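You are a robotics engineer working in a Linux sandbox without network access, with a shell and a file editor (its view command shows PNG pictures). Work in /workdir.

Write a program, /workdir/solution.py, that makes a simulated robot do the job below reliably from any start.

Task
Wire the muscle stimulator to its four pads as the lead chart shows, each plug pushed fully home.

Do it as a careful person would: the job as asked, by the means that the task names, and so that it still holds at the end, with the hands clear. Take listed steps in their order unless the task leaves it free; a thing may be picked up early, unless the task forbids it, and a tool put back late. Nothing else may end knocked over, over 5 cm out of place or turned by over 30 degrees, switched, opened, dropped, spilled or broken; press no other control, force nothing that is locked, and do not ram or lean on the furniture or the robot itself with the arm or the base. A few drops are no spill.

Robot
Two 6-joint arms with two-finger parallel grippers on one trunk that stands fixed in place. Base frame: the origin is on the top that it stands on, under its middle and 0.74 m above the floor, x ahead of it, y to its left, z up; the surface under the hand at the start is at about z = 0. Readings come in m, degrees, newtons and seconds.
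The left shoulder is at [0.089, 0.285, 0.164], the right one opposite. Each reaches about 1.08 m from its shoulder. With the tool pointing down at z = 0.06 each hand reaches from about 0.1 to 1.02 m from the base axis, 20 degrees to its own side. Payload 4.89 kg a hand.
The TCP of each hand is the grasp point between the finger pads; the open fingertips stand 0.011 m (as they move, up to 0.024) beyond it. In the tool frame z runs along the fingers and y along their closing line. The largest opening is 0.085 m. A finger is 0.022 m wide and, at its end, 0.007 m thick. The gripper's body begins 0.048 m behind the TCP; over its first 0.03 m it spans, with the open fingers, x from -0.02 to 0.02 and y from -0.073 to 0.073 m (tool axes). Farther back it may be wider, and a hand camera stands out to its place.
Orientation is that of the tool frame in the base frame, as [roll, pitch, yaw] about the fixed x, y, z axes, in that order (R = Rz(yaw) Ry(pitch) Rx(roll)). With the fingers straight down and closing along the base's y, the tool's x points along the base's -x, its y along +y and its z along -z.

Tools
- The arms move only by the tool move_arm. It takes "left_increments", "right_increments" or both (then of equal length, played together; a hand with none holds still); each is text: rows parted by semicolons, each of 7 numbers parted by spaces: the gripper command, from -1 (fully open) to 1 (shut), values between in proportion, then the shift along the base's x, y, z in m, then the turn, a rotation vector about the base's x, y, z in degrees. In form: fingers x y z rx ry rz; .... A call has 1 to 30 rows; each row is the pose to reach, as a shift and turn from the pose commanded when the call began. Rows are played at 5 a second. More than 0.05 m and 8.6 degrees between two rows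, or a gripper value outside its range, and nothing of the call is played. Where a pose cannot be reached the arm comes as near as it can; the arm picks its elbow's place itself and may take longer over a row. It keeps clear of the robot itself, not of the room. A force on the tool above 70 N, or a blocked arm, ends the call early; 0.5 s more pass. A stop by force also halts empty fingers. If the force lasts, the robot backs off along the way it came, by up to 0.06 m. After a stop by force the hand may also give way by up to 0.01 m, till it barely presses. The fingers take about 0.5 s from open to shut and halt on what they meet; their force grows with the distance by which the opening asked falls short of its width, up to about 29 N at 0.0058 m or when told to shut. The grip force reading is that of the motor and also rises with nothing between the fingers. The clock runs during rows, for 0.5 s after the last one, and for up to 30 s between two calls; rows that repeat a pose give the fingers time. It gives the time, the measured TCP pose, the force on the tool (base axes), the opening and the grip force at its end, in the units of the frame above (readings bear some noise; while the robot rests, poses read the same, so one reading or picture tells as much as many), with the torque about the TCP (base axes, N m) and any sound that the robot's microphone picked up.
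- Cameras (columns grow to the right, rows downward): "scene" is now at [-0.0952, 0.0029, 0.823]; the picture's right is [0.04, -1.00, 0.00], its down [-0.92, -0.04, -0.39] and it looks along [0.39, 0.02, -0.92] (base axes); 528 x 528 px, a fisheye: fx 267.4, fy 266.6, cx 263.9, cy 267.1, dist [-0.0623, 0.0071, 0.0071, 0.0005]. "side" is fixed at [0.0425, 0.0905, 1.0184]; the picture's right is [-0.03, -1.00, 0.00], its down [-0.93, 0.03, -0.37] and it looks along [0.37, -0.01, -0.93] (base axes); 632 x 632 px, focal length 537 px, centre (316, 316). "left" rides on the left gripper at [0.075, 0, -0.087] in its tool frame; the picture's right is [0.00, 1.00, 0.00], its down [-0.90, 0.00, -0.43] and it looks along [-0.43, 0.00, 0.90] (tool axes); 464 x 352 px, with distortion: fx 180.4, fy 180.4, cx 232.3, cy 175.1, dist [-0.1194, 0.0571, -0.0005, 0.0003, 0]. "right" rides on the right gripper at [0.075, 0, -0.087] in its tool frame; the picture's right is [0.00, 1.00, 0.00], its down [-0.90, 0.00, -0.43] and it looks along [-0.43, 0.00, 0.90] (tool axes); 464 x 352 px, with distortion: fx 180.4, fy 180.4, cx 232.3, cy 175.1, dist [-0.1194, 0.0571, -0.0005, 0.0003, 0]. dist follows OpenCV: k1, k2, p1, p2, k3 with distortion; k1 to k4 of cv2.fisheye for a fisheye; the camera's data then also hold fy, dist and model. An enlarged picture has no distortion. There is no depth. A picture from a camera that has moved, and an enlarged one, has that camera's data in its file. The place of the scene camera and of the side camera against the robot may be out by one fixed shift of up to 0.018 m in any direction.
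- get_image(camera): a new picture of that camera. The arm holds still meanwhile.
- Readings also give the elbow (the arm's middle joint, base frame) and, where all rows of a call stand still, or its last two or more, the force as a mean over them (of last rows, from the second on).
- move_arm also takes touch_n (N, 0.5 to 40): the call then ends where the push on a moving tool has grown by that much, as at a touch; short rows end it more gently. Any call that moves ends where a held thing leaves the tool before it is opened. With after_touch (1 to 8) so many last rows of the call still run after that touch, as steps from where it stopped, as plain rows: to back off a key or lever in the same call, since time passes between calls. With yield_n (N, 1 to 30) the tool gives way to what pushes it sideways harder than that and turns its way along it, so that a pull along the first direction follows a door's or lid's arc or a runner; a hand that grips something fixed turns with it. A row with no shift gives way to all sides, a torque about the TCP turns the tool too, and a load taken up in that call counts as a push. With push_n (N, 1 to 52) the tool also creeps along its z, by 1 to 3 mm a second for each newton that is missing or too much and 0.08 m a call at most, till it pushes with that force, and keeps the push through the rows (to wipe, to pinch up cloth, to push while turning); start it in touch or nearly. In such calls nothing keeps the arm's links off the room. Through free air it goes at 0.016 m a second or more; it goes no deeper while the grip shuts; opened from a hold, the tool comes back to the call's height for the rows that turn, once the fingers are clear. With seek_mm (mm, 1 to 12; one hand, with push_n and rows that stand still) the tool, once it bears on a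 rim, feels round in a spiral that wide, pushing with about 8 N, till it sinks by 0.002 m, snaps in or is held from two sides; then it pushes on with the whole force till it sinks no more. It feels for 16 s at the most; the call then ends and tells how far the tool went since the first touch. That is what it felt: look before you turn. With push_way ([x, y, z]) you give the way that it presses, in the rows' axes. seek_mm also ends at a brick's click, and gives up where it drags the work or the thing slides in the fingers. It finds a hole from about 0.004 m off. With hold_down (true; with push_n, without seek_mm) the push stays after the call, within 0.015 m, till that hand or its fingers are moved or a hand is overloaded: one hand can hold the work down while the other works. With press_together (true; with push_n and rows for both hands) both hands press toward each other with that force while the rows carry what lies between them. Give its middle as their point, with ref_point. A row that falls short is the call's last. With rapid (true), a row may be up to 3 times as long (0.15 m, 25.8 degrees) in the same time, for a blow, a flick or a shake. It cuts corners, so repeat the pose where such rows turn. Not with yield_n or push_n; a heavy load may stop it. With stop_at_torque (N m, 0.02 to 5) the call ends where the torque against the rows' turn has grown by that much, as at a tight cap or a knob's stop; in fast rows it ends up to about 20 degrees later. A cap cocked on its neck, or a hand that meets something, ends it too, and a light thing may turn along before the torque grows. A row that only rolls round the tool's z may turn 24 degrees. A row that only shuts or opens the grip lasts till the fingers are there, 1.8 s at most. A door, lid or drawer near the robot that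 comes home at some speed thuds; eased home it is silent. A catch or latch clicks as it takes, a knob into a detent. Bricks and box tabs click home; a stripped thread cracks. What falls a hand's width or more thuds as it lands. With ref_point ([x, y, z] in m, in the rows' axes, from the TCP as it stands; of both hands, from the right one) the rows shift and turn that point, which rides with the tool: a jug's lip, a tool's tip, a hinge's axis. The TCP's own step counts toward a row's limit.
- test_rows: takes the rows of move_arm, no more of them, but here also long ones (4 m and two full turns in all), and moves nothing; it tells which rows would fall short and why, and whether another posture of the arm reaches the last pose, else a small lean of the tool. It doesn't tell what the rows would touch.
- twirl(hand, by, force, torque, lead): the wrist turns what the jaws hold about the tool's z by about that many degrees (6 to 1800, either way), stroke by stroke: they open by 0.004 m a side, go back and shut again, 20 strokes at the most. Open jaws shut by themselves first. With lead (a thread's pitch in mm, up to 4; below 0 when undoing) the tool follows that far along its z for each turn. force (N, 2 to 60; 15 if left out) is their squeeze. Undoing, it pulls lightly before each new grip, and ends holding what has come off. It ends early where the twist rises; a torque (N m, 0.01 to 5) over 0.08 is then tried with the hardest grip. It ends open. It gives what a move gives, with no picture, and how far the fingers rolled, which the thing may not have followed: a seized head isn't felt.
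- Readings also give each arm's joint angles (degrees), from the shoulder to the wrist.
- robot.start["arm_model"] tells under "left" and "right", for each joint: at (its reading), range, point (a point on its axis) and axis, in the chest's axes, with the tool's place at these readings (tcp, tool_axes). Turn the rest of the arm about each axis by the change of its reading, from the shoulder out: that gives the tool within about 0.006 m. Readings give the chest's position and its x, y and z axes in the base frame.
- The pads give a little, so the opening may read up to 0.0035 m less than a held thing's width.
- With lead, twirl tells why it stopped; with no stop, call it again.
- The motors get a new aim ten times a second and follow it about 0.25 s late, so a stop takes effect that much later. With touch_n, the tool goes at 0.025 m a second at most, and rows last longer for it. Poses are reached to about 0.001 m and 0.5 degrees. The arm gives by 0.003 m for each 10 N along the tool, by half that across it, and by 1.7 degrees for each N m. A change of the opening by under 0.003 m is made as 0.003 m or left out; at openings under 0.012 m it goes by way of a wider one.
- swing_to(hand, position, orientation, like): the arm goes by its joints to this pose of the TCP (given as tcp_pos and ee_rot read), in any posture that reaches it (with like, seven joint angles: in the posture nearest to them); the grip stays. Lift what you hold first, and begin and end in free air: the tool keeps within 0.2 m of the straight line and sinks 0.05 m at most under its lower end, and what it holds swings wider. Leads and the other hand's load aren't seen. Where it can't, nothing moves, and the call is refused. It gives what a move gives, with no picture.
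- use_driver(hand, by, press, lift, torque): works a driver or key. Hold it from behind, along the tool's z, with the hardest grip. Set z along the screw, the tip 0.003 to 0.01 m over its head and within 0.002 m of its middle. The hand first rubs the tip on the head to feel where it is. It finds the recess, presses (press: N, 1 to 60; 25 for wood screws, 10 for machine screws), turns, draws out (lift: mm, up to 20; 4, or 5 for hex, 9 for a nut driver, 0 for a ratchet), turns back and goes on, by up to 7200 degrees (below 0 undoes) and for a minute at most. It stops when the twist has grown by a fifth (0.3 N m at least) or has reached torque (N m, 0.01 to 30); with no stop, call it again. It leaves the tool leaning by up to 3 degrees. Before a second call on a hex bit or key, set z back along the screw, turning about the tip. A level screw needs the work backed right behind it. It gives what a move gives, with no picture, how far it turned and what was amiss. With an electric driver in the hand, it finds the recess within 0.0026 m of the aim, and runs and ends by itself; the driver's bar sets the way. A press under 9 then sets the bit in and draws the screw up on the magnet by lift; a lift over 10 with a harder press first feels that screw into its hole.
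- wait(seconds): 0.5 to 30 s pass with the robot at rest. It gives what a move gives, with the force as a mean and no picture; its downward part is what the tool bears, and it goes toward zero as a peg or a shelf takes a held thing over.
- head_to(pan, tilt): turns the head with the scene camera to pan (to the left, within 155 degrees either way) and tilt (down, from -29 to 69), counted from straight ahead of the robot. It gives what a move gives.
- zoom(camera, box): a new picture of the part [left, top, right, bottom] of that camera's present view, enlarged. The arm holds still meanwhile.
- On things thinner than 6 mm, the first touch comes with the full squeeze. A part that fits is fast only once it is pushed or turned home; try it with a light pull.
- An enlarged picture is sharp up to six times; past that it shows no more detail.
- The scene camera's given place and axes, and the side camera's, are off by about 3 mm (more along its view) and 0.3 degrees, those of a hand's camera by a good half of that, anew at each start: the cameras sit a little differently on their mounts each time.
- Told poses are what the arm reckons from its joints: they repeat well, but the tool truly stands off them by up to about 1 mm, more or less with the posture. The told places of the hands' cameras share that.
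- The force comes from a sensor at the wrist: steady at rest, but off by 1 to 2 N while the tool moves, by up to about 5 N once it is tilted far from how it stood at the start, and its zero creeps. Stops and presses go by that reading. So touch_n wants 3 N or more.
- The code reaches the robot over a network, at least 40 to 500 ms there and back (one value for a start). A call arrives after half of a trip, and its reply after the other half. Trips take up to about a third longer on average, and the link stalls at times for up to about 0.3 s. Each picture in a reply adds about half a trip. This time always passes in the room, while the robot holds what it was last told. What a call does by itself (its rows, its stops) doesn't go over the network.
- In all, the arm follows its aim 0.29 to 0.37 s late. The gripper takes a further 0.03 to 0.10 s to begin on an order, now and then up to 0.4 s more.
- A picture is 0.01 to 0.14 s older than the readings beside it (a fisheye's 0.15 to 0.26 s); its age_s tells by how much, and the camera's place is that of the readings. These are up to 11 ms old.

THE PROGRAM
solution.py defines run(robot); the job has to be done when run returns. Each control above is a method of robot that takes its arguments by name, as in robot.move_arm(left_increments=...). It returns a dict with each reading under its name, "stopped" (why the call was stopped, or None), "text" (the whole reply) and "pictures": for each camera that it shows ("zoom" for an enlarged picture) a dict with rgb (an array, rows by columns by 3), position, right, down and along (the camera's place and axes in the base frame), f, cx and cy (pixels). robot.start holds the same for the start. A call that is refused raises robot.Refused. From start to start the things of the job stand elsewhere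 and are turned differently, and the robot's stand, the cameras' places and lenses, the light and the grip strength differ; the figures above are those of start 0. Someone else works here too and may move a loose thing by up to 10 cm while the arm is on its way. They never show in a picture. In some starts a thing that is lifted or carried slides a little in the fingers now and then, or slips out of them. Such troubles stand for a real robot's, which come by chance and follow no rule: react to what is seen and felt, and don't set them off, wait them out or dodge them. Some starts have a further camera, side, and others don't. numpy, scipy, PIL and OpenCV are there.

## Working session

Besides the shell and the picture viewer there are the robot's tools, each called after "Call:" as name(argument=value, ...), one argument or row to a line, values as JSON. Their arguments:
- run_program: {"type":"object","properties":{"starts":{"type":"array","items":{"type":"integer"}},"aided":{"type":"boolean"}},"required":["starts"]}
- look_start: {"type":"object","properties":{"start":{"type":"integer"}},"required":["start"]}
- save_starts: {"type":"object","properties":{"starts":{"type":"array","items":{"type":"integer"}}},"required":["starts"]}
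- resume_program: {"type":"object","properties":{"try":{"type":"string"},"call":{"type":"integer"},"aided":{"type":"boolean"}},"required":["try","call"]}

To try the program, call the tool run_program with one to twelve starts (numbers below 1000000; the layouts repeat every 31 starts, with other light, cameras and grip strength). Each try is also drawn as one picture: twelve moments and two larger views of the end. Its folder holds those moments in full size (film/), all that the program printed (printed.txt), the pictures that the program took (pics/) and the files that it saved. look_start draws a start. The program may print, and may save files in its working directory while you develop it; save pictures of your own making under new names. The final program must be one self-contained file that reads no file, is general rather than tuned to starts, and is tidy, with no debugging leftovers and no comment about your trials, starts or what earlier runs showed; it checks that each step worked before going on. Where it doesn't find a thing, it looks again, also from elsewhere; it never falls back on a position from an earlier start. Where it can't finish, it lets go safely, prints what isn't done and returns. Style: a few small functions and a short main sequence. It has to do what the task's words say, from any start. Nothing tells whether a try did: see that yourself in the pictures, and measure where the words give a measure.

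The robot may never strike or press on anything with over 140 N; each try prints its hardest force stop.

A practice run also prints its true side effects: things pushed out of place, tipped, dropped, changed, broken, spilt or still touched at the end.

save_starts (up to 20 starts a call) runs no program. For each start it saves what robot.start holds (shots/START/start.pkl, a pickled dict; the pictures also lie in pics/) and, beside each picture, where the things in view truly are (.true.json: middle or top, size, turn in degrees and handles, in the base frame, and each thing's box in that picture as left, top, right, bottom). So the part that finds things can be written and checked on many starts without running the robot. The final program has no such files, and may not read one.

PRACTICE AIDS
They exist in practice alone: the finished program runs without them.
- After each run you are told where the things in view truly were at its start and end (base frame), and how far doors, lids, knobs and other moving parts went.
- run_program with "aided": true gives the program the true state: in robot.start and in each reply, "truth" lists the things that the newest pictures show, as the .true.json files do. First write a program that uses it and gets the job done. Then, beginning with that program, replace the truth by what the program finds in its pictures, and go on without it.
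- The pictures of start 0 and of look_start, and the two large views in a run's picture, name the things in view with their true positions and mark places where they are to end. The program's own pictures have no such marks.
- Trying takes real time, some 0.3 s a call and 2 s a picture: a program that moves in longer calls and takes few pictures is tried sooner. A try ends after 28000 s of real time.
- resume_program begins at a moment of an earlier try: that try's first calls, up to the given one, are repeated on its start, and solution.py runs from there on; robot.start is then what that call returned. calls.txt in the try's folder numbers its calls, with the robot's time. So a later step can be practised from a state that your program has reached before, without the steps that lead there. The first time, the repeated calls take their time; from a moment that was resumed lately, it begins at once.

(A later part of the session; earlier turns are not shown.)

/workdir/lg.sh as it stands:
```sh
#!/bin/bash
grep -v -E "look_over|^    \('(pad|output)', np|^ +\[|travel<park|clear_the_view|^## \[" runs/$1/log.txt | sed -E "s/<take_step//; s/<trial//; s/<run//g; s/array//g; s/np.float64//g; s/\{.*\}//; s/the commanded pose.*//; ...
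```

View /workdir/start0/pics/000_side.png

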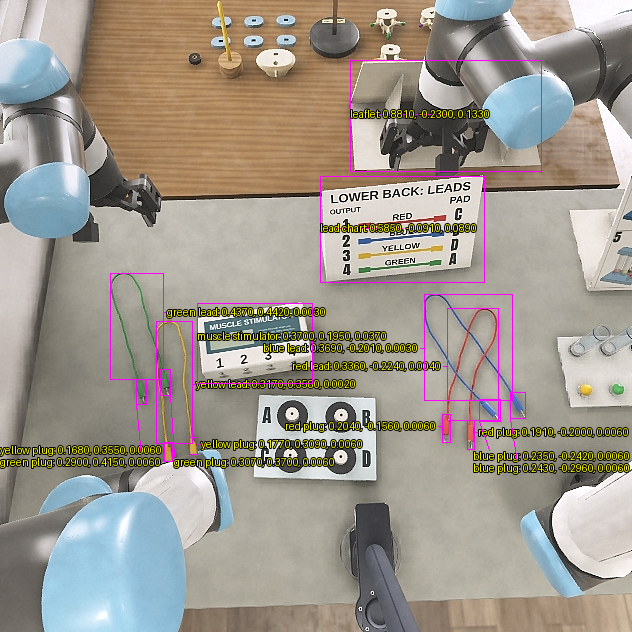

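View /workdir/runs/028_start14/film.png

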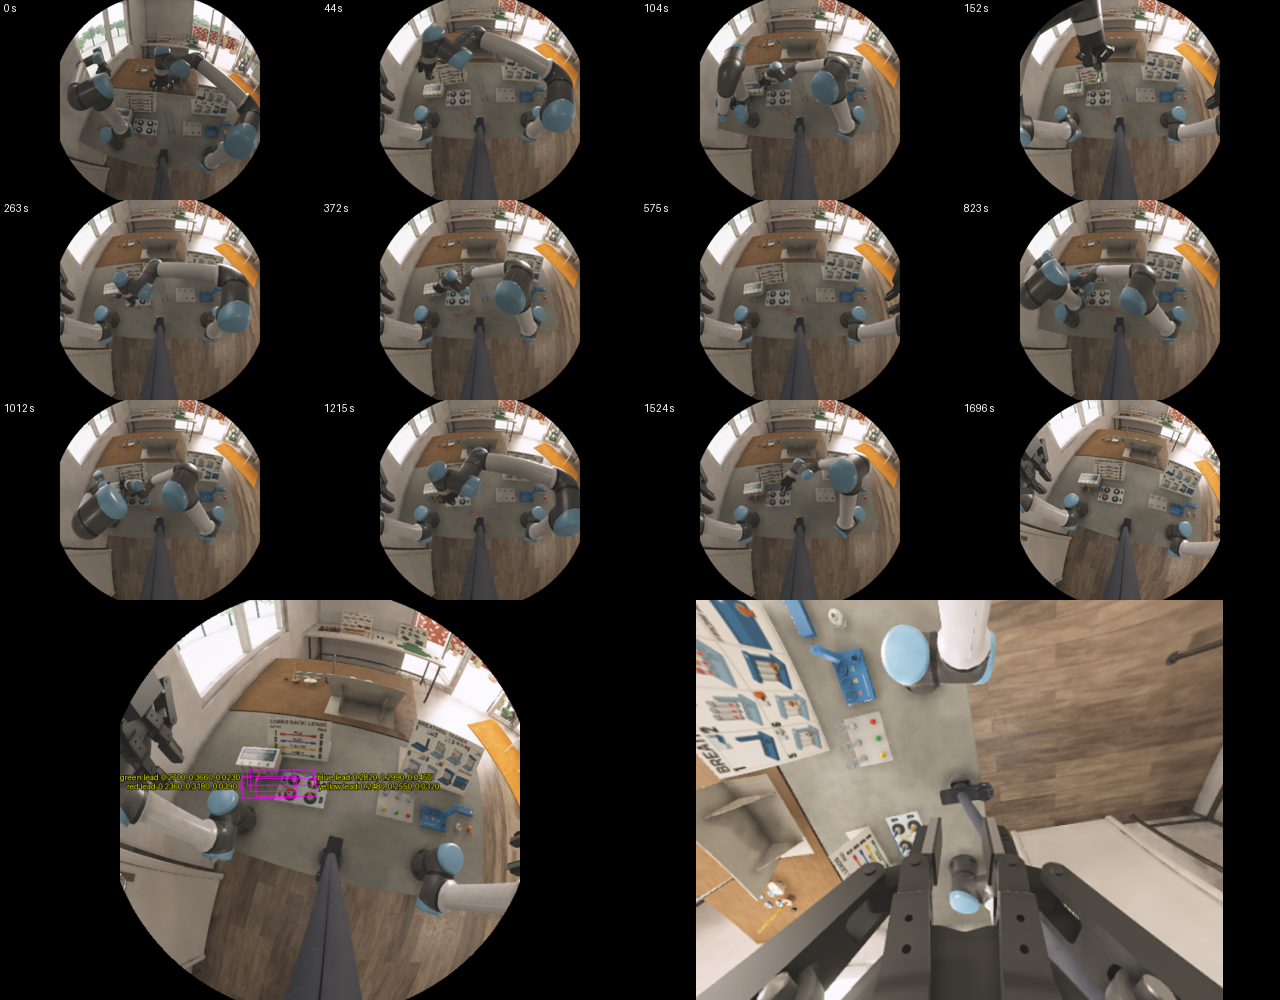

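```bash
cd /workdir && cat zz.py; grep -n -E "work|##" runs/028_start14/log.txt | cut -c1-140 | head -60; grep -c . runs/028_start14/log.txt
```

```text
import sys,pickle,cv2,numpy as np
run=sys.argv[1]; cols=int(sys.argv[2]); sc=float(sys.argv[3]); ims=[]
for n in sys.argv[4:]:
    r=run
    if ':' in n: r,n=n.split(':')
    im=pickle.load(open(f'runs/{r}/z{int(n):03d}.pkl','rb'))['pic']['rgb']; im=cv2.resize(im,None,fx=sc,fy=sc,interpolation=cv2.INTER_AREA); cv2.putText(im,n,(3,14),0,0.5,(255,0,255),1); ims.append(im)
H=max(i.shape[0] for i in ims);W=max(i.shape[1] for i in ims)
ims=[cv2.copyMakeBorder(i,0,H-i.shape[0]+2,0,W-i.shape[1]+2,0) for i in ims]
while len(ims)%cols: ims.append(ims[0]*0)
cv2.imwrite('v/m.png',np.vstack([np.hstack(ims[i:i+cols]) for i in range(0,len(ims),cols)])[...,::-1])
41:    ('work', 'green', ['pad', 'output'], 'slide_back', array([0.332, 0.442, 0.   , 3.   ]), (np.float64(0.01811943300038296),))
58:    ('work', 'green', ['pad', 'output'], 'move_lead', array([  0.222,   0.547,   0.   , 140.   ]), '')
98:    ('work', 'green', ['pad', 'output'], 'plug_in', array([  0.1425,  -0.041 ,   0.    , 190.    ]), ('right', 48))
139:## green lead: there is no free place for it
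142:    ('work', 'red', ['pad', 'output'], 'move_lead', array([ 0.159 ,  0.1795,  0.    , 90.    ]), '')
171:    ('work', 'green', ['output'], 'move_lead', array([  0.1845,   0.0835,   0.    , 170.    ]), '')
194:    ('work', 'green', ['output'], 'plug_in', array([  0.504,  -0.107,   0.   , 210.   ]), ('right', 7))
246:    ('work', 'red', ['pad', 'output'], 'plug_in', array([ 0.1155,  0.196 ,  0.    , 70.    ]), ('left', 36))
294:    ('work', 'red', ['output'], 'plug_in', array([  0.1665,   0.0835,   0.    , 250.    ]), ('left', -5))
307:## red lead: there is no room to put its plug in
327:    ('work', 'red', ['output'], 'plug_in', array([  0.168,   0.082,   0.   , 250.   ]), ('left', -5))
340:## red lead: there is no room to put its plug in
362:    ('work', 'red', ['output'], 'move_lead', array([  0.15  ,   0.1495,   0.    , 140.    ]), '')
391:    ('work', 'red', ['output'], 'move_lead', array([  0.1485,   0.025 ,   0.    , 120.    ]), '')
396:## red lead: something lies in the way of the fingers
415:    ('work', 'yellow', ['pad', 'output'], 'move_lead', array([  0.186 ,   0.6685,   0.    , 150.    ]), '')
463:    ('work', 'yellow', ['pad', 'output'], 'plug_in', array([ 0.174 , -0.0725,  0.    , 40.    ]), ('left', 48))
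513:    ('work', 'yellow', ['output'], 'plug_in', array([  0.204,  -0.095,   0.   , 260.   ]), ('right', -5))
571:    ('work', 'blue', ['pad', 'output'], 'plug_in', array([  0.267,  -0.065,   0.   , 200.   ]), ('right', 48))
623:    ('work', 'blue', ['pad', 'output'], 'push_again', array([0.309, 0.157, 0.028]), '')
660:    ('work', 'blue', ['output'], 'plug_in', array([  0.2595,  -0.0035,   0.    , 240.    ]), ('left', -12))
722:    ('work', 'red', ['output'], 'move_lead', array([ 0.15,  0.13,  0.  , 90.  ]), '')
755:    ('work', 'red', ['output'], 'move_lead', array([ 0.1035,  0.1345,  0.    , 90.    ]), '')
759:## red lead: there is no room for the hand
780:    ('work', 'red', ['output'], 'move_lead', array([ 0.126 ,  0.1735,  0.    , 40.    ]), '')
787:## red lead: it is not in the fingers
810:    ('work', 'red', ['output'], 'move_lead', array([  0.1155,   0.0955,   0.    , 110.    ]), '')
817:## red lead: it is not in the fingers
840:    ('work', 'red', ['output'], 'move_lead', array([ 0.114 ,  0.0355,  0.    , 60.    ]), '')
843:## red lead: there is no room for the hand
864:    ('work', 'red', ['output'], 'move_lead', array([ 0.1575,  0.1975,  0.    , 50.    ]), '')
868:## red lead: there is no room for the hand
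889:    ('work', 'red', ['output'], 'move_lead', array([ 0.105 ,  0.1285,  0.    , 90.    ]), '')
893:## red lead: there is no room for the hand
914:    ('work', 'red', ['output'], 'move_lead', array([ 0.117,  0.163,  0.   , 50.   ]), '')
921:## red lead: it is not in the fingers
944:    ('work', 'red', ['output'], 'move_lead', array([ 0.1005,  0.0055,  0.    , 20.    ]), '')
975:    ('work', 'red', ['output'], 'plug_in', array([ 0.1365,  0.0955,  0.    , 50.    ]), ('left', -5))
1045:## red lead: there is no room to hold the stimulator
1067:    ('work', 'blue', ['pad'], 'push_again', array([0.3073, 0.157 , 0.028 ]), '')
1106:    ('work', 'blue', ['pad'], 'push_again', array([0.3073, 0.155 , 0.028 ]), '')
1149:    ('work', 'blue', ['pad'], 'push_again', array([0.3073, 0.155 , 0.028 ]), '')
1192:    ('work', 'blue', ['pad'], 'push_again', array([0.3073, 0.155 , 0.028 ]), '')
1235:    ('work', 'blue', ['pad'], 'push_again', array([0.3073, 0.155 , 0.028 ]), '')
1279:## red lead: there is no free place for it
1280:## no lead can be worked on
1297:    ('work', 'blue', ['pad'], 'push_again', array([0.3073, 0.157 , 0.028 ]), '')
1341:## red lead: there is no free place for it
1341
```

```bash
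cd /workdir && sed -n '571,660p' runs/028_start14/log.txt | sed -E "s/<take_step//; s/<trial//; s/<run//g; s/array//g; s/np.float64//g" | cut -c1-200
```

```text
    ('work', 'blue', ['pad', 'output'], 'plug_in', ([  0.267,  -0.065,   0.   , 200.   ]), ('right', 48))
385 t874 travel<pick_plug<plug_in r [ 0.3441 -0.0364  0.0848] [-180, -48, -160] F [0.5, -0.5, 0.3] w 0.0262 0.1   
386 z121 look<sight<pick_plug right real 1322
387 t876 come_down<pick_plug<plug_in r [ 0.2876 -0.0602  0.0427] [180, -48, -163] F [0.8, -0.8, -0.1] w 0.0262 0.2   
388 t878 come_down<pick_plug<plug_in r [ 0.2791 -0.0619  0.0248] [180, -48, -163] F [0.6, -1.0, 0.8] w 0.0262 0.1   
389 z122 look<pick_plug<plug_in right real 1324
    ('plug', 0.98, ([-2.022 ,  0.4718, -1.2669,  1.3935, -0.6756, -0.0135]))
    ('hold', ([-0.0056, -0.    ,  0.0238]), ([0.6884, 0.    , 0.7253]))
390 t880 grip<take<pick_plug r [ 0.2795 -0.062   0.0246] [180, -48, -163] F [1.2, -1.6, 2.8] w 0.0122 40.8   
391 t882 pick_plug<plug_in r [ 0.2788 -0.0624  0.1045] [180, -48, -163] F [0.5, -0.8, -0.2] w 0.0122 40.8   
392 z123 look<check_hold<pick_plug right real 1328
    ('plug', 0.73, ([-0.1278,  0.1404,  0.1638,  0.0223,  0.0337, -0.0185]))
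393 t887 travel<carry<plug_in r [0.3558 0.0819 0.1769] [160, 37, -69] F [0.9, -0.7, 0.2] w 0.0122 40.6   
394 t888 travel<carry<plug_in r [0.3664 0.101  0.1992] [180, 44, -45] F [1.4, -0.9, 0.2] w 0.0122 41.0   
395 z124 look<carry<plug_in right real 1338
    ('pad', np.float32(0.61))
    ('flat', (0.69), ([ 0.27  ,  0.1981, -0.0007,  1.4654, -0.017 , -0.1785]))
396 t890 take_aim<plug_in r [0.3236 0.1401 0.1091] [180, 44, -45] F [1.6, -0.7, 0.6] w 0.0122 41.1   
397 z125 look<take_aim<plug_in right real 1342
    ('flat', (0.66), ([ 0.2704,  0.1982,  0.0001,  1.4725, -0.0728, -0.1183]))
398 z126 look<check_hold<plug_in right real 1343
    ('plug', 0.74, ([-0.1373,  0.0705,  0.1807,  0.0189, -0.1268, -0.0068]))
399 t892 plug_in r [0.3244 0.1411 0.0809] [180, 44, -45] F [1.2, -0.1, 1.4] w 0.0122 41.3   
400 t893 find_hole<plug_in r [0.3243 0.1414 0.0721] [180, 44, -45] F [1.6, -1.0, 1.3] w 0.0122 41.0   
401 t896 find_hole<plug_in r [0.3237 0.1415 0.064 ] [-180, 43, -45] F [0.8, -0.8, 2.7] w 0.0122 40.8   row 10 (right hand): TOUCH; the
    ('peck', (0, 0), 5.5, (([-0.0058,  0.0021,  0.0236]), ([0.6884, 0.    , 0.7253])))
402 t899 push_home<plug_in r [0.3241 0.1416 0.0576] [-180, 44, -45] F [1.1, -0.4, 0.3] w 0.0122 40.9   row 10 (right hand): TOUCH; the
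    ('pushed', 11.6, ([-2.403 , -0.1174,  0.7421]))
403 t900 grip<push_home<plug_in r [0.324  0.1417 0.058 ] [-180, 43, -45] F [1.7, -0.5, 0.5] w 0.0175 0.1   
404 t902 grip<push_home<plug_in r [0.3239 0.1417 0.0584] [-180, 43, -45] F [1.8, 0.0, 0.9] w 0.0122 40.5   
405 t904 push_home<plug_in r [0.3251 0.1411 0.0542] [-180, 44, -44] F [-3.3, -4.9, 21.6] w 0.0122 40.6  ['heard: snap'] 
406 t905 push_home<plug_in r [0.325  0.1408 0.0557] [-180, 44, -44] F [1.3, -1.1, 2.1] w 0.0122 40.7   
    ('pushed', 13.5, ([-0.5392, -0.1137, -0.4206]))
407 t906 grip<let_go<push_home r [0.325  0.1407 0.0554] [-180, 44, -44] F [2.0, -1.1, 0.6] w 0.0262 0.0   
408 t908 let_go<push_home<plug_in r [0.3449 0.1204 0.1436] [-180, 44, -44] F [1.2, -0.8, 0.4] w 0.0262 0.0   
409 t913 travel<park<withdraw r [-0.0233 -0.1378  0.6429] [176, 0, -95] F [0.2, 0.9, 0.2] w 0.0262 0.1   
410 t915 travel<park<withdraw r [-0.0391 -0.2133  0.6717] [-180, 0, -100] F [0.6, 0.9, 0.1] w 0.0262 0.2   
411 z127 look<look_over<survey scene real 1373
412 z128 look<look_over<survey scene real 1373
413 z129 look<look_over<survey scene real 1374
    ('pad', np.float32(0.7))
    ('output', np.float32(0.58))
414 z130 look<check_seats<survey scene real 1376
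    ('flat', (0.63), ([ 0.2717,  0.2011, -0.0012,  1.4419,  0.1283, -0.2585]))
    ('seat', 'red', 0.45, 6.8, 0.39)
    ('seat', 'blue', 0.67, 3.5, 0.45)
    ('seat', 'yellow', 0.74, 0.0, 0.74)
    ('seat', 'green', 0.76, -1.0, 0.76)
415 z131 look<check_seats<survey scene real 1377
    ('flat', (1.0), ([ 0.3458,  0.4384,  0.0012,  6.7158, -0.1979, -0.3216]))
    ('seat', 'yellow', 0.71, -0.5, 0.71)
    ('seat', 'green', 0.68, -0.7, 0.68)
    ('work', 'blue', ['pad', 'output'], 'push_again', ([0.309, 0.157, 0.028]), '')
416 t922 travel<carry<push_again r [0.2873 0.122  0.304 ] [166, 32, -59] F [0.8, -0.6, 0.8] w 0.0262 0.0   
417 t924 travel<carry<push_again r [0.3676 0.1018 0.1988] [-180, 43, -45] F [1.4, -0.6, 0.9] w 0.0262 0.1   
418 z132 look<carry<push_again right real 1382
    ('pad', np.float32(0.61))
    ('flat', (0.66), ([ 0.2699,  0.1987, -0.0008,  1.434 ,  0.0296, -0.1334]))
419 t926 take_aim<push_again r [0.3239 0.1415 0.1091] [-180, 43, -45] F [1.7, -0.3, 1.1] w 0.0262 0.0   
420 z133 look<take_aim<push_again right real 1384
    ('flat', (0.6), ([ 0.27  ,  0.1983, -0.0003,  1.5083,  0.0115, -0.0473]))
421 t928 push_again r [0.3433 0.1218 0.0875] [-180, 43, -45] F [1.5, -0.7, 0.6] w 0.0262 0.0   
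422 t930 push_again r [0.3238 0.1412 0.0586] [-180, 43, -45] F [1.6, -0.7, 1.5] w 0.0262 0.1   
423 t932 grip<push_again r [0.3239 0.1412 0.0587] [-180, 43, -45] F [1.6, -0.9, 1.7] w 0.0122 41.3   
424 t934 push_home<push_again r [0.3249 0.1412 0.0577] [-180, 44, -45] F [1.9, -1.7, 4.5] w 0.0122 41.0   row 8 (right hand): TOUCH; the 
    ('pushed', 11.1, ([-2.9156, -0.5975, -0.423 ]))
425 t936 grip<push_home<push_again r [0.3248 0.1412 0.0577] [-180, 44, -45] F [1.6, -1.0, 0.5] w 0.0171 0.1   
426 t937 grip<push_home<push_again r [0.3248 0.1412 0.0579] [-180, 44, -45] F [1.1, -1.2, 0.8] w 0.0122 41.2   
427 t940 push_home<push_again r [0.3249 0.1409 0.0555] [180, 44, -45] F [1.9, -1.3, 4.8] w 0.0122 40.5   row 8 (right hand): TOUCH; the 
    ('pushed', 13.2, ([-0.7567, -0.2645, -0.5951]))
428 t941 grip<let_go<push_home r [0.3249 0.1409 0.0557] [180, 44, -45] F [1.3, -0.3, 0.9] w 0.0262 0.1   
429 t943 let_go<push_home<push_again r [0.3439 0.1215 0.1432] [-180, 43, -45] F [1.5, -0.7, 0.6] w 0.0262 0.0   
430 t948 travel<park<withdraw r [-0.0124 -0.1015  0.6252] [174, 0, -92] F [0.8, 0.4, -0.3] w 0.0262 0.0   
431 t950 travel<park<withdraw r [-0.0402 -0.213   0.6715] [180, 0, -100] F [0.3, 1.4, 0.3] w 0.0262 0.0   
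432 z134 look<look_over<survey scene real 1406
433 z135 look<look_over<survey scene real 1407
434 z136 look<look_over<survey scene real 1408
    ('pad', np.float32(0.67))
    ('output', np.float32(0.58))
435 z137 look<check_seats<survey scene real 1410
    ('flat', (0.62), ([ 0.2717,  0.2011, -0.0011,  1.4543,  0.0729, -0.2611]))
    ('seat', 'red', 0.46, 7.0, 0.38)
    ('seat', 'blue', 0.67, 3.0, 0.55)
    ('seat', 'yellow', 0.71, 0.0, 0.71)
    ('seat', 'green', 0.79, -1.0, 0.79)
436 z138 look<check_seats<survey scene real 1411
    ('flat', (1.0), ([ 0.3458,  0.4385,  0.0012,  6.7032, -0.1858, -0.3255]))
    ('seat', 'yellow', 0.72, -0.5, 0.72)
    ('seat', 'green', 0.68, -0.7, 0.68)
    ('work', 'blue', ['output'], 'plug_in', ([  0.2595,  -0.0035,   0.    , 240.    ]), ('left', -12))
```

```bash
cd /workdir && python zz.py 028_start14 3 1 123 126 133 130 132 131; sed -n '1235,1262p' runs/028_start14/log.txt | sed -E "s/<take_step//; s/<trial//; s/<run//g; s/array//g; s/np.float64//g" | cut -c1-200
```

```text
    ('work', 'blue', ['pad'], 'push_again', ([0.3073, 0.155 , 0.028 ]), '')
754 t1596 travel<carry<push_again r [0.286  0.1204 0.3031] [166, 32, -59] F [1.5, -0.7, 1.7] w 0.0262 0.1   
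755 t1598 travel<carry<push_again r [0.3658 0.0994 0.1988] [-180, 43, -45] F [2.1, -1.1, 1.8] w 0.0262 0.1   
756 z245 look<carry<push_again right real 2287
    ('pad', np.float32(0.66))
    ('flat', (0.67), ([ 0.2657,  0.1961, -0.0011,  3.9134,  0.1234, -0.1453]))
757 t1600 take_aim<push_again r [0.3213 0.1407 0.1081] [-180, 43, -45] F [2.4, -1.2, 1.8] w 0.0262 0.2   
758 z246 look<take_aim<push_again right real 2289
    ('flat', (0.59), ([ 0.2659,  0.1956, -0.    ,  4.0279,  0.0463,  0.0012]))
759 t1602 push_again r [0.341  0.1206 0.0872] [-180, 43, -45] F [1.4, -1.1, 1.0] w 0.0262 0.0   
760 t1604 push_again r [0.3217 0.1405 0.058 ] [-180, 43, -45] F [1.9, -0.9, 1.5] w 0.0262 0.1   
761 t1605 grip<push_again r [0.3217 0.1404 0.0583] [-180, 43, -45] F [1.5, -1.3, 2.8] w 0.0122 40.4   
762 t1607 push_home<push_again r [0.3225 0.1409 0.0574] [-180, 44, -44] F [0.5, -0.4, 3.3] w 0.0122 40.8   row 7 (right hand): TOUCH; the 
    ('pushed', 11.7, ([-2.2617, -0.7726,  0.0058]))
763 t1609 grip<push_home<push_again r [0.3224 0.1409 0.0575] [180, 43, -45] F [1.8, -1.0, 1.5] w 0.0163 0.0   
764 t1610 grip<push_home<push_again r [0.3224 0.1408 0.0576] [180, 43, -45] F [1.3, -1.2, 2.0] w 0.0122 40.7   
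765 t1613 push_home<push_again r [0.3222 0.1405 0.0568] [-180, 44, -45] F [1.1, -1.4, 4.1] w 0.0122 40.5   row 8 (right hand): TOUCH; the 
    ('pushed', 12.3, ([-1.7334, -0.3843,  0.0441]))
766 t1614 grip<push_home<push_again r [0.3213 0.1405 0.0559] [-180, 43, -45] F [1.8, -1.2, 1.7] w 0.0163 0.0   
767 t1615 grip<push_home<push_again r [0.3214 0.1406 0.0561] [-180, 43, -45] F [2.4, -0.2, 2.2] w 0.0122 40.5   
768 t1617 push_home<push_again r [0.3225 0.1408 0.0541] [-180, 44, -45] F [-3.6, -5.6, 26.5] w 0.0122 40.6   
769 t1618 push_home<push_again r [0.3221 0.1407 0.0548] [-180, 44, -45] F [1.0, -1.6, 4.1] w 0.0122 40.6   
    ('pushed', 14.3, ([ 0.3025, -0.384 ,  0.2004]))
770 t1620 grip<let_go<push_home r [0.3221 0.1409 0.0539] [-180, 44, -45] F [2.0, -1.0, 1.2] w 0.0262 0.1   
771 t1621 let_go<push_home<push_again r [0.342  0.1208 0.1427] [-180, 44, -44] F [1.8, -1.6, 0.9] w 0.0262 0.1   
772 t1626 travel<park<withdraw r [-0.0237 -0.1373  0.6424] [176, -1, -95] F [0.7, 0.6, 0.4] w 0.0262 0.0   
773 t1628 travel<park<withdraw r [-0.0398 -0.2141  0.6711] [-180, 0, -100] F [0.3, 0.7, 1.4] w 0.0262 0.1   
774 z247 look<look_over<survey scene real 2330
```

View /workdir/v/m.png

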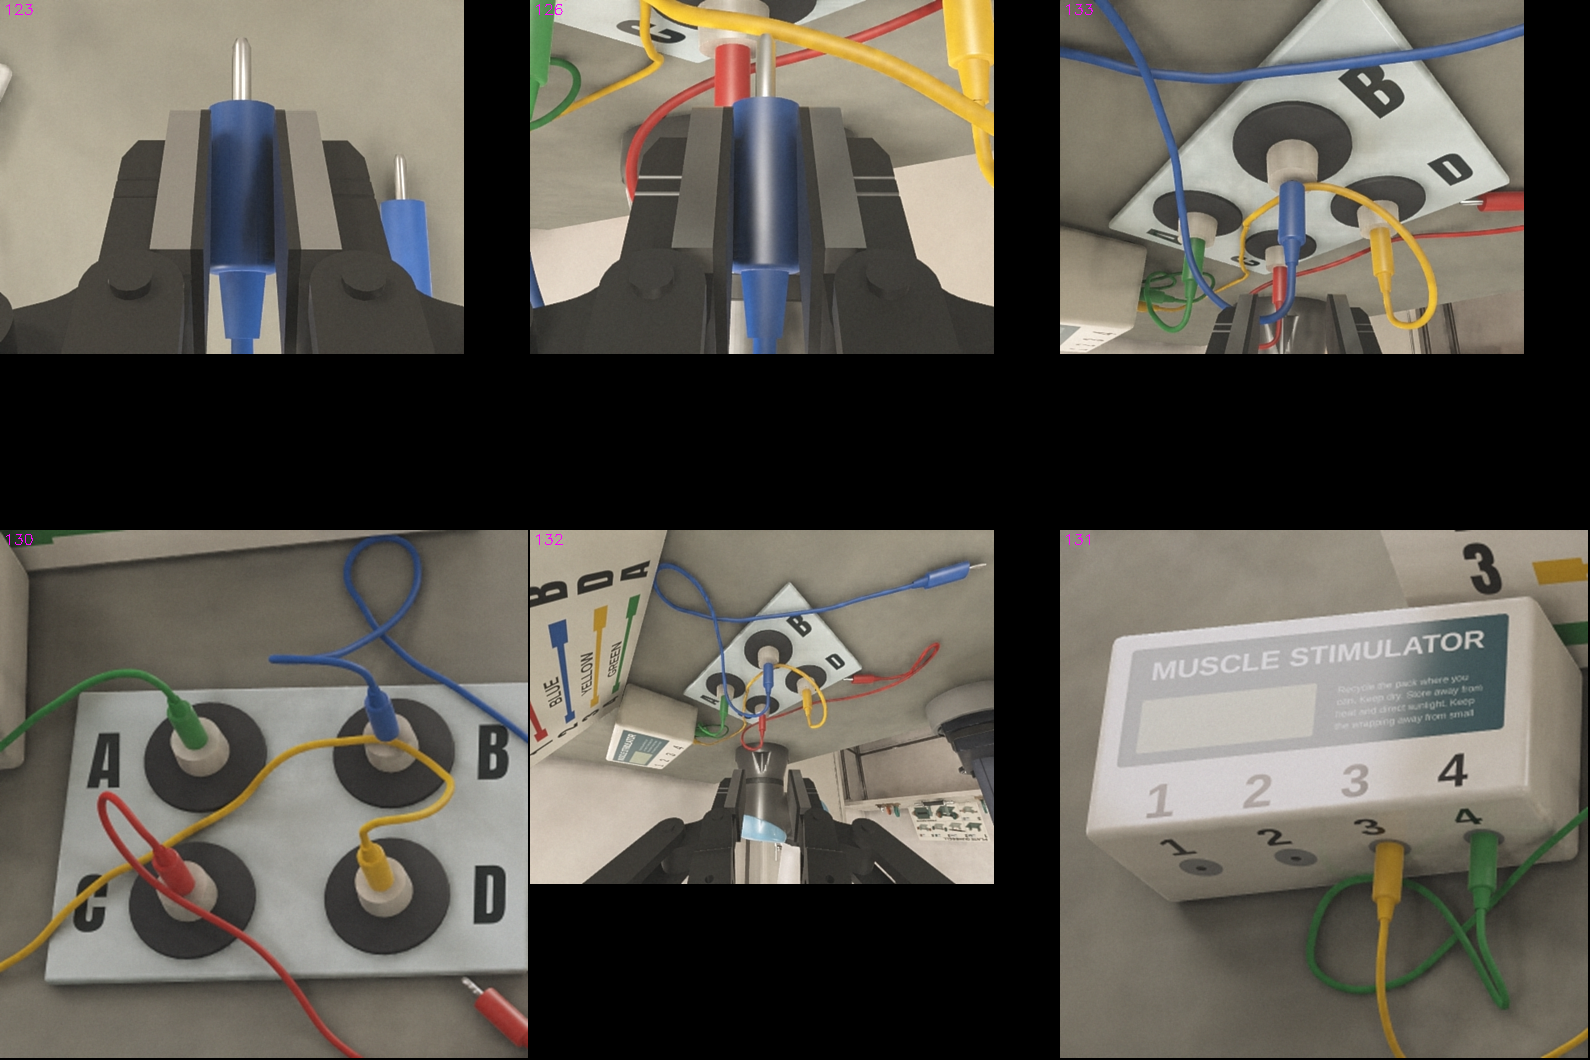

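```bash
cd /workdir && nproc; cat tv1.py plan.py sw.py /tmp/c.py; sed -n '294,310p;975,1046p' runs/028_start14/log.txt | sed -E "s/<take_step//; s/<trial//; s/<run//g; s/array//g; s/np.float64//g" | cut -c1-170
```

```text
2
from tv import *
import tv
import sys
def draw(scene,pics,z=0.004):
    step=0.002; xy=grid((0,-0.5),(0.66,1.0),step); im=np.ascontiguousarray(np.uint8(np.clip(vis(top_view(pics,at_height(xy,z)))*1.1,0,255))[::-1,::-1])
    def px(p): return (int(round((1.0-p[1])/step)),int(round((0.66-p[0])/step)))
    for p in scene.clutter: cv2.circle(im,px(p),0,(255,0,255),-1)
    cv2.line(im,px((0,scene.wall)),px((0.66,scene.wall)),(255,0,255),1)
    for c in HUES:
        for p in scene.cords[c]: cv2.line(im,px(p[:3]-0.004*heading(p[3])),px(p[:3]+0.004*heading(p[3])),(0,0,0),1)
        for p in scene.plugs[c]: cv2.circle(im,px(p),5,(255,255,255),1); cv2.line(im,px(p),px(p[:3]+0.035*heading(p[3])),(0,255,255),1)
    for pose,box in ((scene.poses['pad'],BOARD),(scene.poses['output'],CASE)):
        cv2.polylines(im,[np.int32([px(placed(pose,[u,v,0])) for u,v in ((box[0],box[2]),(box[1],box[2]),(box[1],box[3]),(box[0],box[3]))])],True,(255,128,0),1)
    return im
class FakeHead(Head):
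    def __init__(s,pics,chart=None): s.pics=list(pics); s.chart=chart; s.first=None
    def look_over(s,*a): return s.pics.pop(0)
    def behind_chart(s,xy): return np.zeros(xy.shape[:-1],bool) if s.chart is None else Head.behind_chart(s,xy)
def mkleads(): return [Lead('red',0,'C',2),Lead('blue',1,'B',1),Lead('yellow',2,'D',3),Lead('green',3,'A',0)]
def chartpic(pics):
    for p in pics:
        try: find_bars(p); return p
        except Trouble: pass
if __name__=='__main__':
    ims=[]
    for i in map(int,sys.argv[1:]):
        pics,T=survey_data(i); t0=time.time(); sc=survey(FakeHead(pics,chartpic(pics)),fake_arms(),mkleads()); ims.append(draw(sc,pics)); print(i,round(time.time()-t0,1),round(sc.wall,3),[len(sc.cords[c]) for c in HUES],[len(sc.plugs[c]) for c in HUES])
    show(ims,2)
from tv1 import *
def describe(sc):
    print('  ',sc.poses['pad'][[0,1,3]].round(2).tolist(),sc.poses['output'][[0,1,3]].round(2).tolist(),'order',[l.colour[0] for l in open_work(sc)])
    sl=plan_slide(sc)
    if sl: print('   slide',sl[0],round(sl[2],3),np.round(sl[1][1][:,2],2).tolist(),round(room(sc,sl[0],sl[1]),3))
    for l in sc.leads:
        t0=time.time(); sc.arms=fake_arms(); o=f'pinned({pinned_by(sc,l)}) ' if pinned_by(sc,l) else ''; l.setbacks=[sc.poses['output'][:2]]
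        try:
            DEBUG.clear(); pl,act,args=plan_step(sc,l); o+=act.__name__+' '
            if act is move_lead: o+=f'{args[0]} {args[1][:2].round(2).tolist()} {args[2]} hang {DEBUG[1][2]:.2f} land {DEBUG[1][1][0][[0,1,3]].round(2).tolist()} {DEBUG[1][1][1]}'
            else: o+=f'{args[1]} lean {args[2]}'
        except Trouble as t: o+=str(t)
        print('  ',l.colour[:3],o,f'{time.time()-t0:.1f}s',flush=True)
if __name__=='__main__':
  ims=[]
  for i in map(int,sys.argv[1:]):
    pics,T=survey_data(i); ch=chartpic(pics)
    sc=survey(FakeHead(pics,ch),fake_arms(),mkleads()); print('start',i); ims.append(draw(sc,pics)); describe(sc)
  show(ims,2,f'v/p{sys.argv[1]}.png')
from tv1 import *
def synth(x,y,yaw,bx=0.27):
    sc=Scene(np.array([-0.095,0,0.82]),fake_arms(),mkleads(),{'pad':np.array([bx,y-0.24,0,0.]),'output':np.array([x,y,0,yaw])},y+0.42)
    sc.clutter=footprint(np.array([x+0.19,y-0.19,0,0.]),(-0.064,0.1,-0.15,0.15))[::4,:2]; sc.map_obstacles(); return sc
def hold_of(lean):
    R=tool_axes(X,-UP,lean); back=0.006 if lean>0 else 0.012
    drop=PLUG_RADIUS-0.0004-PAD_HALF*abs(np.sin(np.radians(lean)))
    return np.array([0,0,FINGERTIP-drop])+back*(X@R), X@R
def allballs(hand,pose):
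    q=inverse(hand,pose); return np.vstack([hand_balls(pose),*forward(hand,q)[1:]])
def braces(sc,hand):
    case=sc.poses['output']; out=[]
    for v,side,lean,yaw in product((-0.07,0,0.07),range(-120,121,30),(15,35,55),(-90,0,90,180)):
        spot=placed(case,[0.03,v,CASE_TOP+0.015]); R=turn(heading(side+90),lean)@tool_axes(heading(yaw),-UP,0); pose=(spot-FINGERTIP*R[:,2],R)
        if clearance(sc,hand,pose)>0 and stretch(hand,pose)<0.97: out.append(((v,side,lean,yaw),allballs(hand,pose)))
    return out
if __name__=='__main__':
  for y in (0.2,0.35,0.4,0.45,0.5,0.55):
    for x in (0.30,0.34,0.38):
        sc=synth(x,y,0.); line=f'{x} {y} '
        for hand in ('right','left'):
            B=braces(sc,OTHER[hand]); BB=np.array([b for _,b in B]); line+=f' | {hand[0]} '
            for l in sc.leads[::3]:
                h,w=sc.hole(l,'output'); best=(-99,0,0,None)
                for lean,roll in product((7,-5,-12),range(-50,51,10)):
                    pose=entry_pose(hold_of(lean),h,w,turn(w,roll)@-UP,0.008); g=clearance(sc,hand,pose)
                    if g<-0.008 or stretch(hand,pose)>0.98 or not len(B): continue
                    b=allballs(hand,pose); d=(cdist(BB.reshape(-1,4)[:,:3],b[:,:3])-BB.reshape(-1,4)[:,3:]-b[:,3]).reshape(len(B),-1).min(1)-0.028
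                    s=min(d.max(),0.03,g+0.03)-abs(lean-7)/5000-abs(roll)/20000
                    if s*1e3>best[0]: best=(s*1e3,lean,roll,B[d.argmax()][0][:3])
                line+=f'{best[0]:4.0f} {best[1]:3d} {best[2]:3d} {str(best[3]).replace(" ",""):16s}'
        print(line)
import sys; sys.path.insert(0,'/workdir')
from plan import *
for run in sys.argv[1:]:
    sc,pics=scene_of(run,6); print(run); describe(sc)
    ('work', 'red', ['output'], 'plug_in', ([  0.1665,   0.0835,   0.    , 250.    ]), ('left', -5))
203 t472 travel<pick_plug<plug_in l [0.1638 0.0445 0.1889] [179, 4, -130] F [-0.5, 0.9, 0.2] w 0.0255 0.1   
204 t474 travel<pick_plug<plug_in l [0.1664 0.082  0.1145] [-180, 5, -110] F [0.0, 0.2, -0.6] w 0.0255 0.0   
205 z064 look<sight<pick_plug left real 757
206 t476 come_down<pick_plug<plug_in l [0.1673 0.0893 0.0468] [-180, 5, -104] F [-0.3, 0.7, 0.8] w 0.0255 0.0   
207 t478 come_down<pick_plug<plug_in l [0.1686 0.0893 0.0247] [-180, 5, -104] F [-0.1, 1.1, 0.5] w 0.0255 0.1   
208 z065 look<pick_plug<plug_in left real 761
    ('plug', 1.0, ([ 2.3335, -0.7215,  5.5159, 17.9748, -1.1723,  0.0261]))
    ('hold', ([0.0096, 0.    , 0.0124]), ([0.9746, 0.    , 0.2238]))
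209 t479 grip<take<pick_plug l [0.1684 0.0894 0.0255] [-180, 5, -104] F [0.2, 0.8, 2.2] w 0.0118 40.3   
210 t481 pick_plug<plug_in l [0.1681 0.0903 0.1051] [-180, 5, -104] F [-0.6, 1.0, -1.1] w 0.0118 40.6   
211 z066 look<check_hold<pick_plug left real 768
    ('plug', 0.73, ([ 0.8939, -0.052 , -0.1984, -0.0118, -0.1882, -0.0531]))
## red lead: there is no room to put its plug in
212 t483 put_back<withdraw l [0.1682 0.0897 0.1345] [-180, 5, -104] F [0.1, 0.4, -1.4] w 0.0118 40.7   
213 t484 travel<put_back<withdraw l [0.1685 0.0895 0.065 ] [-180, 5, -104] F [-0.2, 0.5, -0.4] w 0.0118 40.3   
214 t487 put_back<withdraw l [0.1685 0.0894 0.0275] [-180, 5, -104] F [-0.5, 0.3, 0.1] w 0.0118 41.1   
    ('work', 'red', ['output'], 'plug_in', ([ 0.1365,  0.0955,  0.    , 50.    ]), ('left', -5))
598 t1346 travel<pick_plug<plug_in l [0.1367 0.0964 0.1142] [180, 5, 50] F [0.3, 1.1, 1.4] w 0.0262 0.0   
599 z204 look<sight<pick_plug left real 1884
600 t1348 come_down<pick_plug<plug_in l [0.1327 0.0851 0.0467] [180, 5, 50] F [-0.1, 0.1, 1.0] w 0.0262 0.1   
601 t1350 come_down<pick_plug<plug_in l [0.1322 0.0841 0.0247] [180, 5, 50] F [0.2, 1.0, 1.4] w 0.0262 0.0   
602 z205 look<pick_plug<plug_in left real 1887
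    ('plug', 1.0, ([ 0.2265,  0.1176,  1.3189, -0.512 , -0.8058,  0.0222]))
    ('hold', ([ 0.0086, -0.    ,  0.0167]), ([ 0.9951,  0.    , -0.0986]))
603 t1351 grip<take<pick_plug l [0.1324 0.0841 0.0253] [180, 5, 50] F [0.4, 0.3, 3.5] w 0.0118 40.3   
604 t1353 pick_plug<plug_in l [0.1322 0.0844 0.1045] [180, 5, 50] F [0.0, 0.5, 0.8] w 0.0118 40.6   
605 z206 look<check_hold<pick_plug left real 1892
    ('plug', 0.7, ([ 0.2318, -0.1632, -0.2273, -0.0468, -0.0099, -0.0577]))
606 t1358 travel<carry<plug_in l [0.2765 0.2171 0.1816] [-176, 2, 161] F [-0.6, 0.9, 0.5] w 0.0118 40.6   
607 t1363 travel<carry<plug_in l [0.334  0.4223 0.185 ] [172, -6, -67] F [0.5, -0.6, -0.2] w 0.0118 40.8   
608 t1367 travel<carry<plug_in l [0.2985 0.5273 0.1895] [165, 5, 4] F [-0.5, 0.2, 0.7] w 0.0118 41.3   
609 z207 look<carry<plug_in left real 1932
    ('output', np.float32(0.72))
    ('flat', (1.0), ([ 0.3477,  0.4377,  0.0021,  6.4452, -0.0698, -0.0667]))
610 t1369 take_aim<plug_in l [0.2746 0.5036 0.1217] [155, 5, 4] F [-0.3, 0.6, 1.3] w 0.0118 40.8   
611 z208 look<take_aim<plug_in left real 1938
    ('flat', (1.0), ([ 0.3473,  0.4379,  0.0023,  6.4341, -0.0266, -0.173 ]))
612 z209 look<check_hold<plug_in left real 1939
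    ('plug', 0.68, ([ 1.0335, -0.0838, -0.2754, -0.06  , -0.0528, -0.1038]))
613 t1371 plug_in l [0.2361 0.5004 0.0536] [155, 5, 4] F [-0.1, 0.0, 1.3] w 0.0118 41.3   
614 t1372 find_hole<plug_in l [0.2462 0.5016 0.053 ] [155, 5, 4] F [-0.3, 0.0, 0.9] w 0.0118 40.4   
615 t1374 find_hole<plug_in l [0.2496 0.5023 0.0533] [155, 5, 4] F [-1.1, 0.1, 1.4] w 0.0118 41.2   row 7 (left hand): TOUCH; the c
    ('peck', (0, 0), 1.5, (([0.0098, 0.0012, 0.0166]), ([ 0.9951,  0.    , -0.0986])))
616 t1375 find_hole<plug_in l [0.2434 0.5001 0.0528] [155, 5, 4] F [-0.6, 0.2, 0.5] w 0.0118 40.5   
617 t1376 find_hole<plug_in l [0.2457 0.5002 0.0518] [155, 5, 4] F [-0.3, 0.6, 0.9] w 0.0118 41.1   
618 t1379 find_hole<plug_in l [0.2488 0.5013 0.0517] [155, 5, 4] F [-1.3, 0.5, 0.5] w 0.0118 41.2   row 7 (left hand): TOUCH; the c
    ('peck', (0, 1.6), 0.6, (([0.0098, 0.0012, 0.0166]), ([ 0.9951,  0.    , -0.0986])))
619 t1380 find_hole<plug_in l [0.2435 0.5002 0.0519] [155, 5, 4] F [0.5, 0.9, 1.3] w 0.0118 40.8   
620 t1381 find_hole<plug_in l [0.2454 0.5019 0.0552] [155, 5, 4] F [0.3, 0.8, 0.5] w 0.0118 40.5   
621 t1383 find_hole<plug_in l [0.25   0.5021 0.0548] [155, 5, 4] F [-0.5, 0.3, 0.4] w 0.0118 40.8   row 8 (left hand): TOUCH; the c
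    ('peck', (0, -1.6), 1.9, (([0.0098, 0.0012, 0.0166]), ([ 0.9951,  0.    , -0.0986])))
622 t1384 find_hole<plug_in l [0.243  0.502  0.0547] [155, 5, 4] F [-0.2, 0.1, 1.1] w 0.0118 40.9   
623 t1385 find_hole<plug_in l [0.2452 0.4999 0.0545] [155, 5, 4] F [-0.2, 1.0, 1.0] w 0.0118 40.2   
624 t1387 find_hole<plug_in l [0.2496 0.5013 0.0545] [155, 5, 4] F [-1.2, 0.3, 0.8] w 0.0118 40.7   row 8 (left hand): TOUCH; the c
    ('peck', (1.5, 0), 1.4, (([0.0098, 0.0012, 0.0166]), ([ 0.9951,  0.    , -0.0986])))
625 t1388 find_hole<plug_in l [0.2433 0.4993 0.0536] [155, 5, 4] F [0.6, -0.6, 1.6] w 0.0118 40.9   
626 t1390 find_hole<plug_in l [0.2453 0.5021 0.0526] [155, 5, 4] F [-0.5, 0.1, 0.9] w 0.0118 41.1   
627 t1392 find_hole<plug_in l [0.2494 0.503  0.0527] [155, 5, 4] F [-0.5, 0.5, 1.1] w 0.0118 40.9   row 8 (left hand): TOUCH; the c
    ('peck', (-1.5, 0), 1.5, (([0.0098, 0.0012, 0.0166]), ([ 0.9951,  0.    , -0.0986])))
628 t1393 find_hole<plug_in l [0.2429 0.5026 0.0526] [155, 5, 4] F [0.3, -0.1, 0.3] w 0.0118 40.3   
629 t1394 find_hole<plug_in l [0.2457 0.5005 0.0506] [155, 5, 4] F [-0.2, 0.6, 1.5] w 0.0118 40.4   
630 t1396 find_hole<plug_in l [0.2487 0.5003 0.0505] [155, 5, 4] F [-2.4, 0.7, 1.1] w 0.0118 40.3   row 7 (left hand): TOUCH; the c
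    ('peck', (0, 3.2), 0.4, (([0.0098, 0.0012, 0.0166]), ([ 0.9951,  0.    , -0.0986])))
631 t1397 find_hole<plug_in l [0.2437 0.5004 0.0506] [155, 5, 4] F [0.3, 1.0, 0.9] w 0.0118 40.4   
632 t1398 find_hole<plug_in l [0.2456 0.5026 0.0566] [155, 5, 4] F [-0.8, 0.4, 0.1] w 0.0118 40.5   
633 t1400 find_hole<plug_in l [0.2486 0.5031 0.0566] [155, 6, 4] F [-1.9, 0.6, 0.2] w 0.0118 41.1   row 7 (left hand): TOUCH; the c
    ('peck', (0, -3.2), 0.5, (([0.0098, 0.0012, 0.0166]), ([ 0.9951,  0.    , -0.0986])))
634 t1401 find_hole<plug_in l [0.2431 0.5022 0.0564] [155, 5, 4] F [-0.2, 0.4, 0.1] w 0.0118 40.6   
635 t1403 plug_in l [0.2359 0.4999 0.1213] [155, 5, 4] F [-0.4, 0.2, 0.2] w 0.0118 41.0   
636 t1404 take_aim<plug_in l [0.2733 0.5048 0.1216] [155, 5, 4] F [-0.5, 0.9, 1.7] w 0.0118 41.1   
637 z210 look<take_aim<plug_in left real 2018
    ('flat', (1.0), ([ 0.3477,  0.4378,  0.0023,  6.3973, -0.0314, -0.213 ]))
638 z211 look<check_hold<plug_in left real 2018
    ('plug', 0.67, ([-0.0752, -0.0164, -0.261 , -0.0526,  0.0634, -0.0607]))
639 t1407 plug_in l [0.2368 0.5008 0.0535] [155, 5, 4] F [-0.7, 1.2, 0.9] w 0.0118 40.3   
640 t1408 find_hole<plug_in l [0.2464 0.5016 0.0534] [155, 5, 4] F [0.0, 0.1, 0.7] w 0.0118 40.7   
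641 t1410 find_hole<plug_in l [0.2502 0.5029 0.0535] [155, 5, 4] F [-0.2, 0.9, 0.6] w 0.0118 40.8   row 7 (left hand): TOUCH; the c
    ('peck', (0, 0), 1.7, (([0.0098, 0.0015, 0.0166]), ([ 0.9951,  0.    , -0.0986])))
642 t1411 find_hole<plug_in l [0.2437 0.5007 0.0526] [155, 5, 4] F [-0.8, 0.6, 1.7] w 0.0118 40.6   
643 t1412 find_hole<plug_in l [0.2457 0.5006 0.0515] [155, 5, 4] F [-0.1, 0.6, 0.6] w 0.0118 41.2   
644 t1414 find_hole<plug_in l [0.2487 0.5002 0.0514] [155, 5, 4] F [-1.3, 1.4, 0.4] w 0.0118 40.2   row 6 (left hand): TOUCH; the c
    ('peck', (0, 1.6), -0.1, (([0.0098, 0.0015, 0.0166]), ([ 0.9951,  0.    , -0.0986])))
645 t1415 find_hole<plug_in l [0.2437 0.5011 0.0522] [155, 5, 4] F [-0.1, 0.8, 0.7] w 0.0118 41.3   
646 t1416 find_hole<plug_in l [0.2461 0.503  0.0548] [155, 5, 4] F [-0.1, 0.9, -0.3] w 0.0118 40.6   
647 t1419 find_hole<plug_in l [0.2526 0.5031 0.0542] [155, 5, 4] F [-1.5, 0.3, 0.1] w 0.0118 41.4   row 10 (left hand): TOUCH; the 
    ('peck', (0, -1.6), 4.0, (([0.0098, 0.0015, 0.0166]), ([ 0.9951,  0.    , -0.0986])))
## red lead: there is no room to hold the stimulator
648 t1422 grip<let_go<withdraw l [0.2527 0.5029 0.055 ] [155, 5, 4] F [-1.0, 1.1, 0.5] w 0.0262 0.1   
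```

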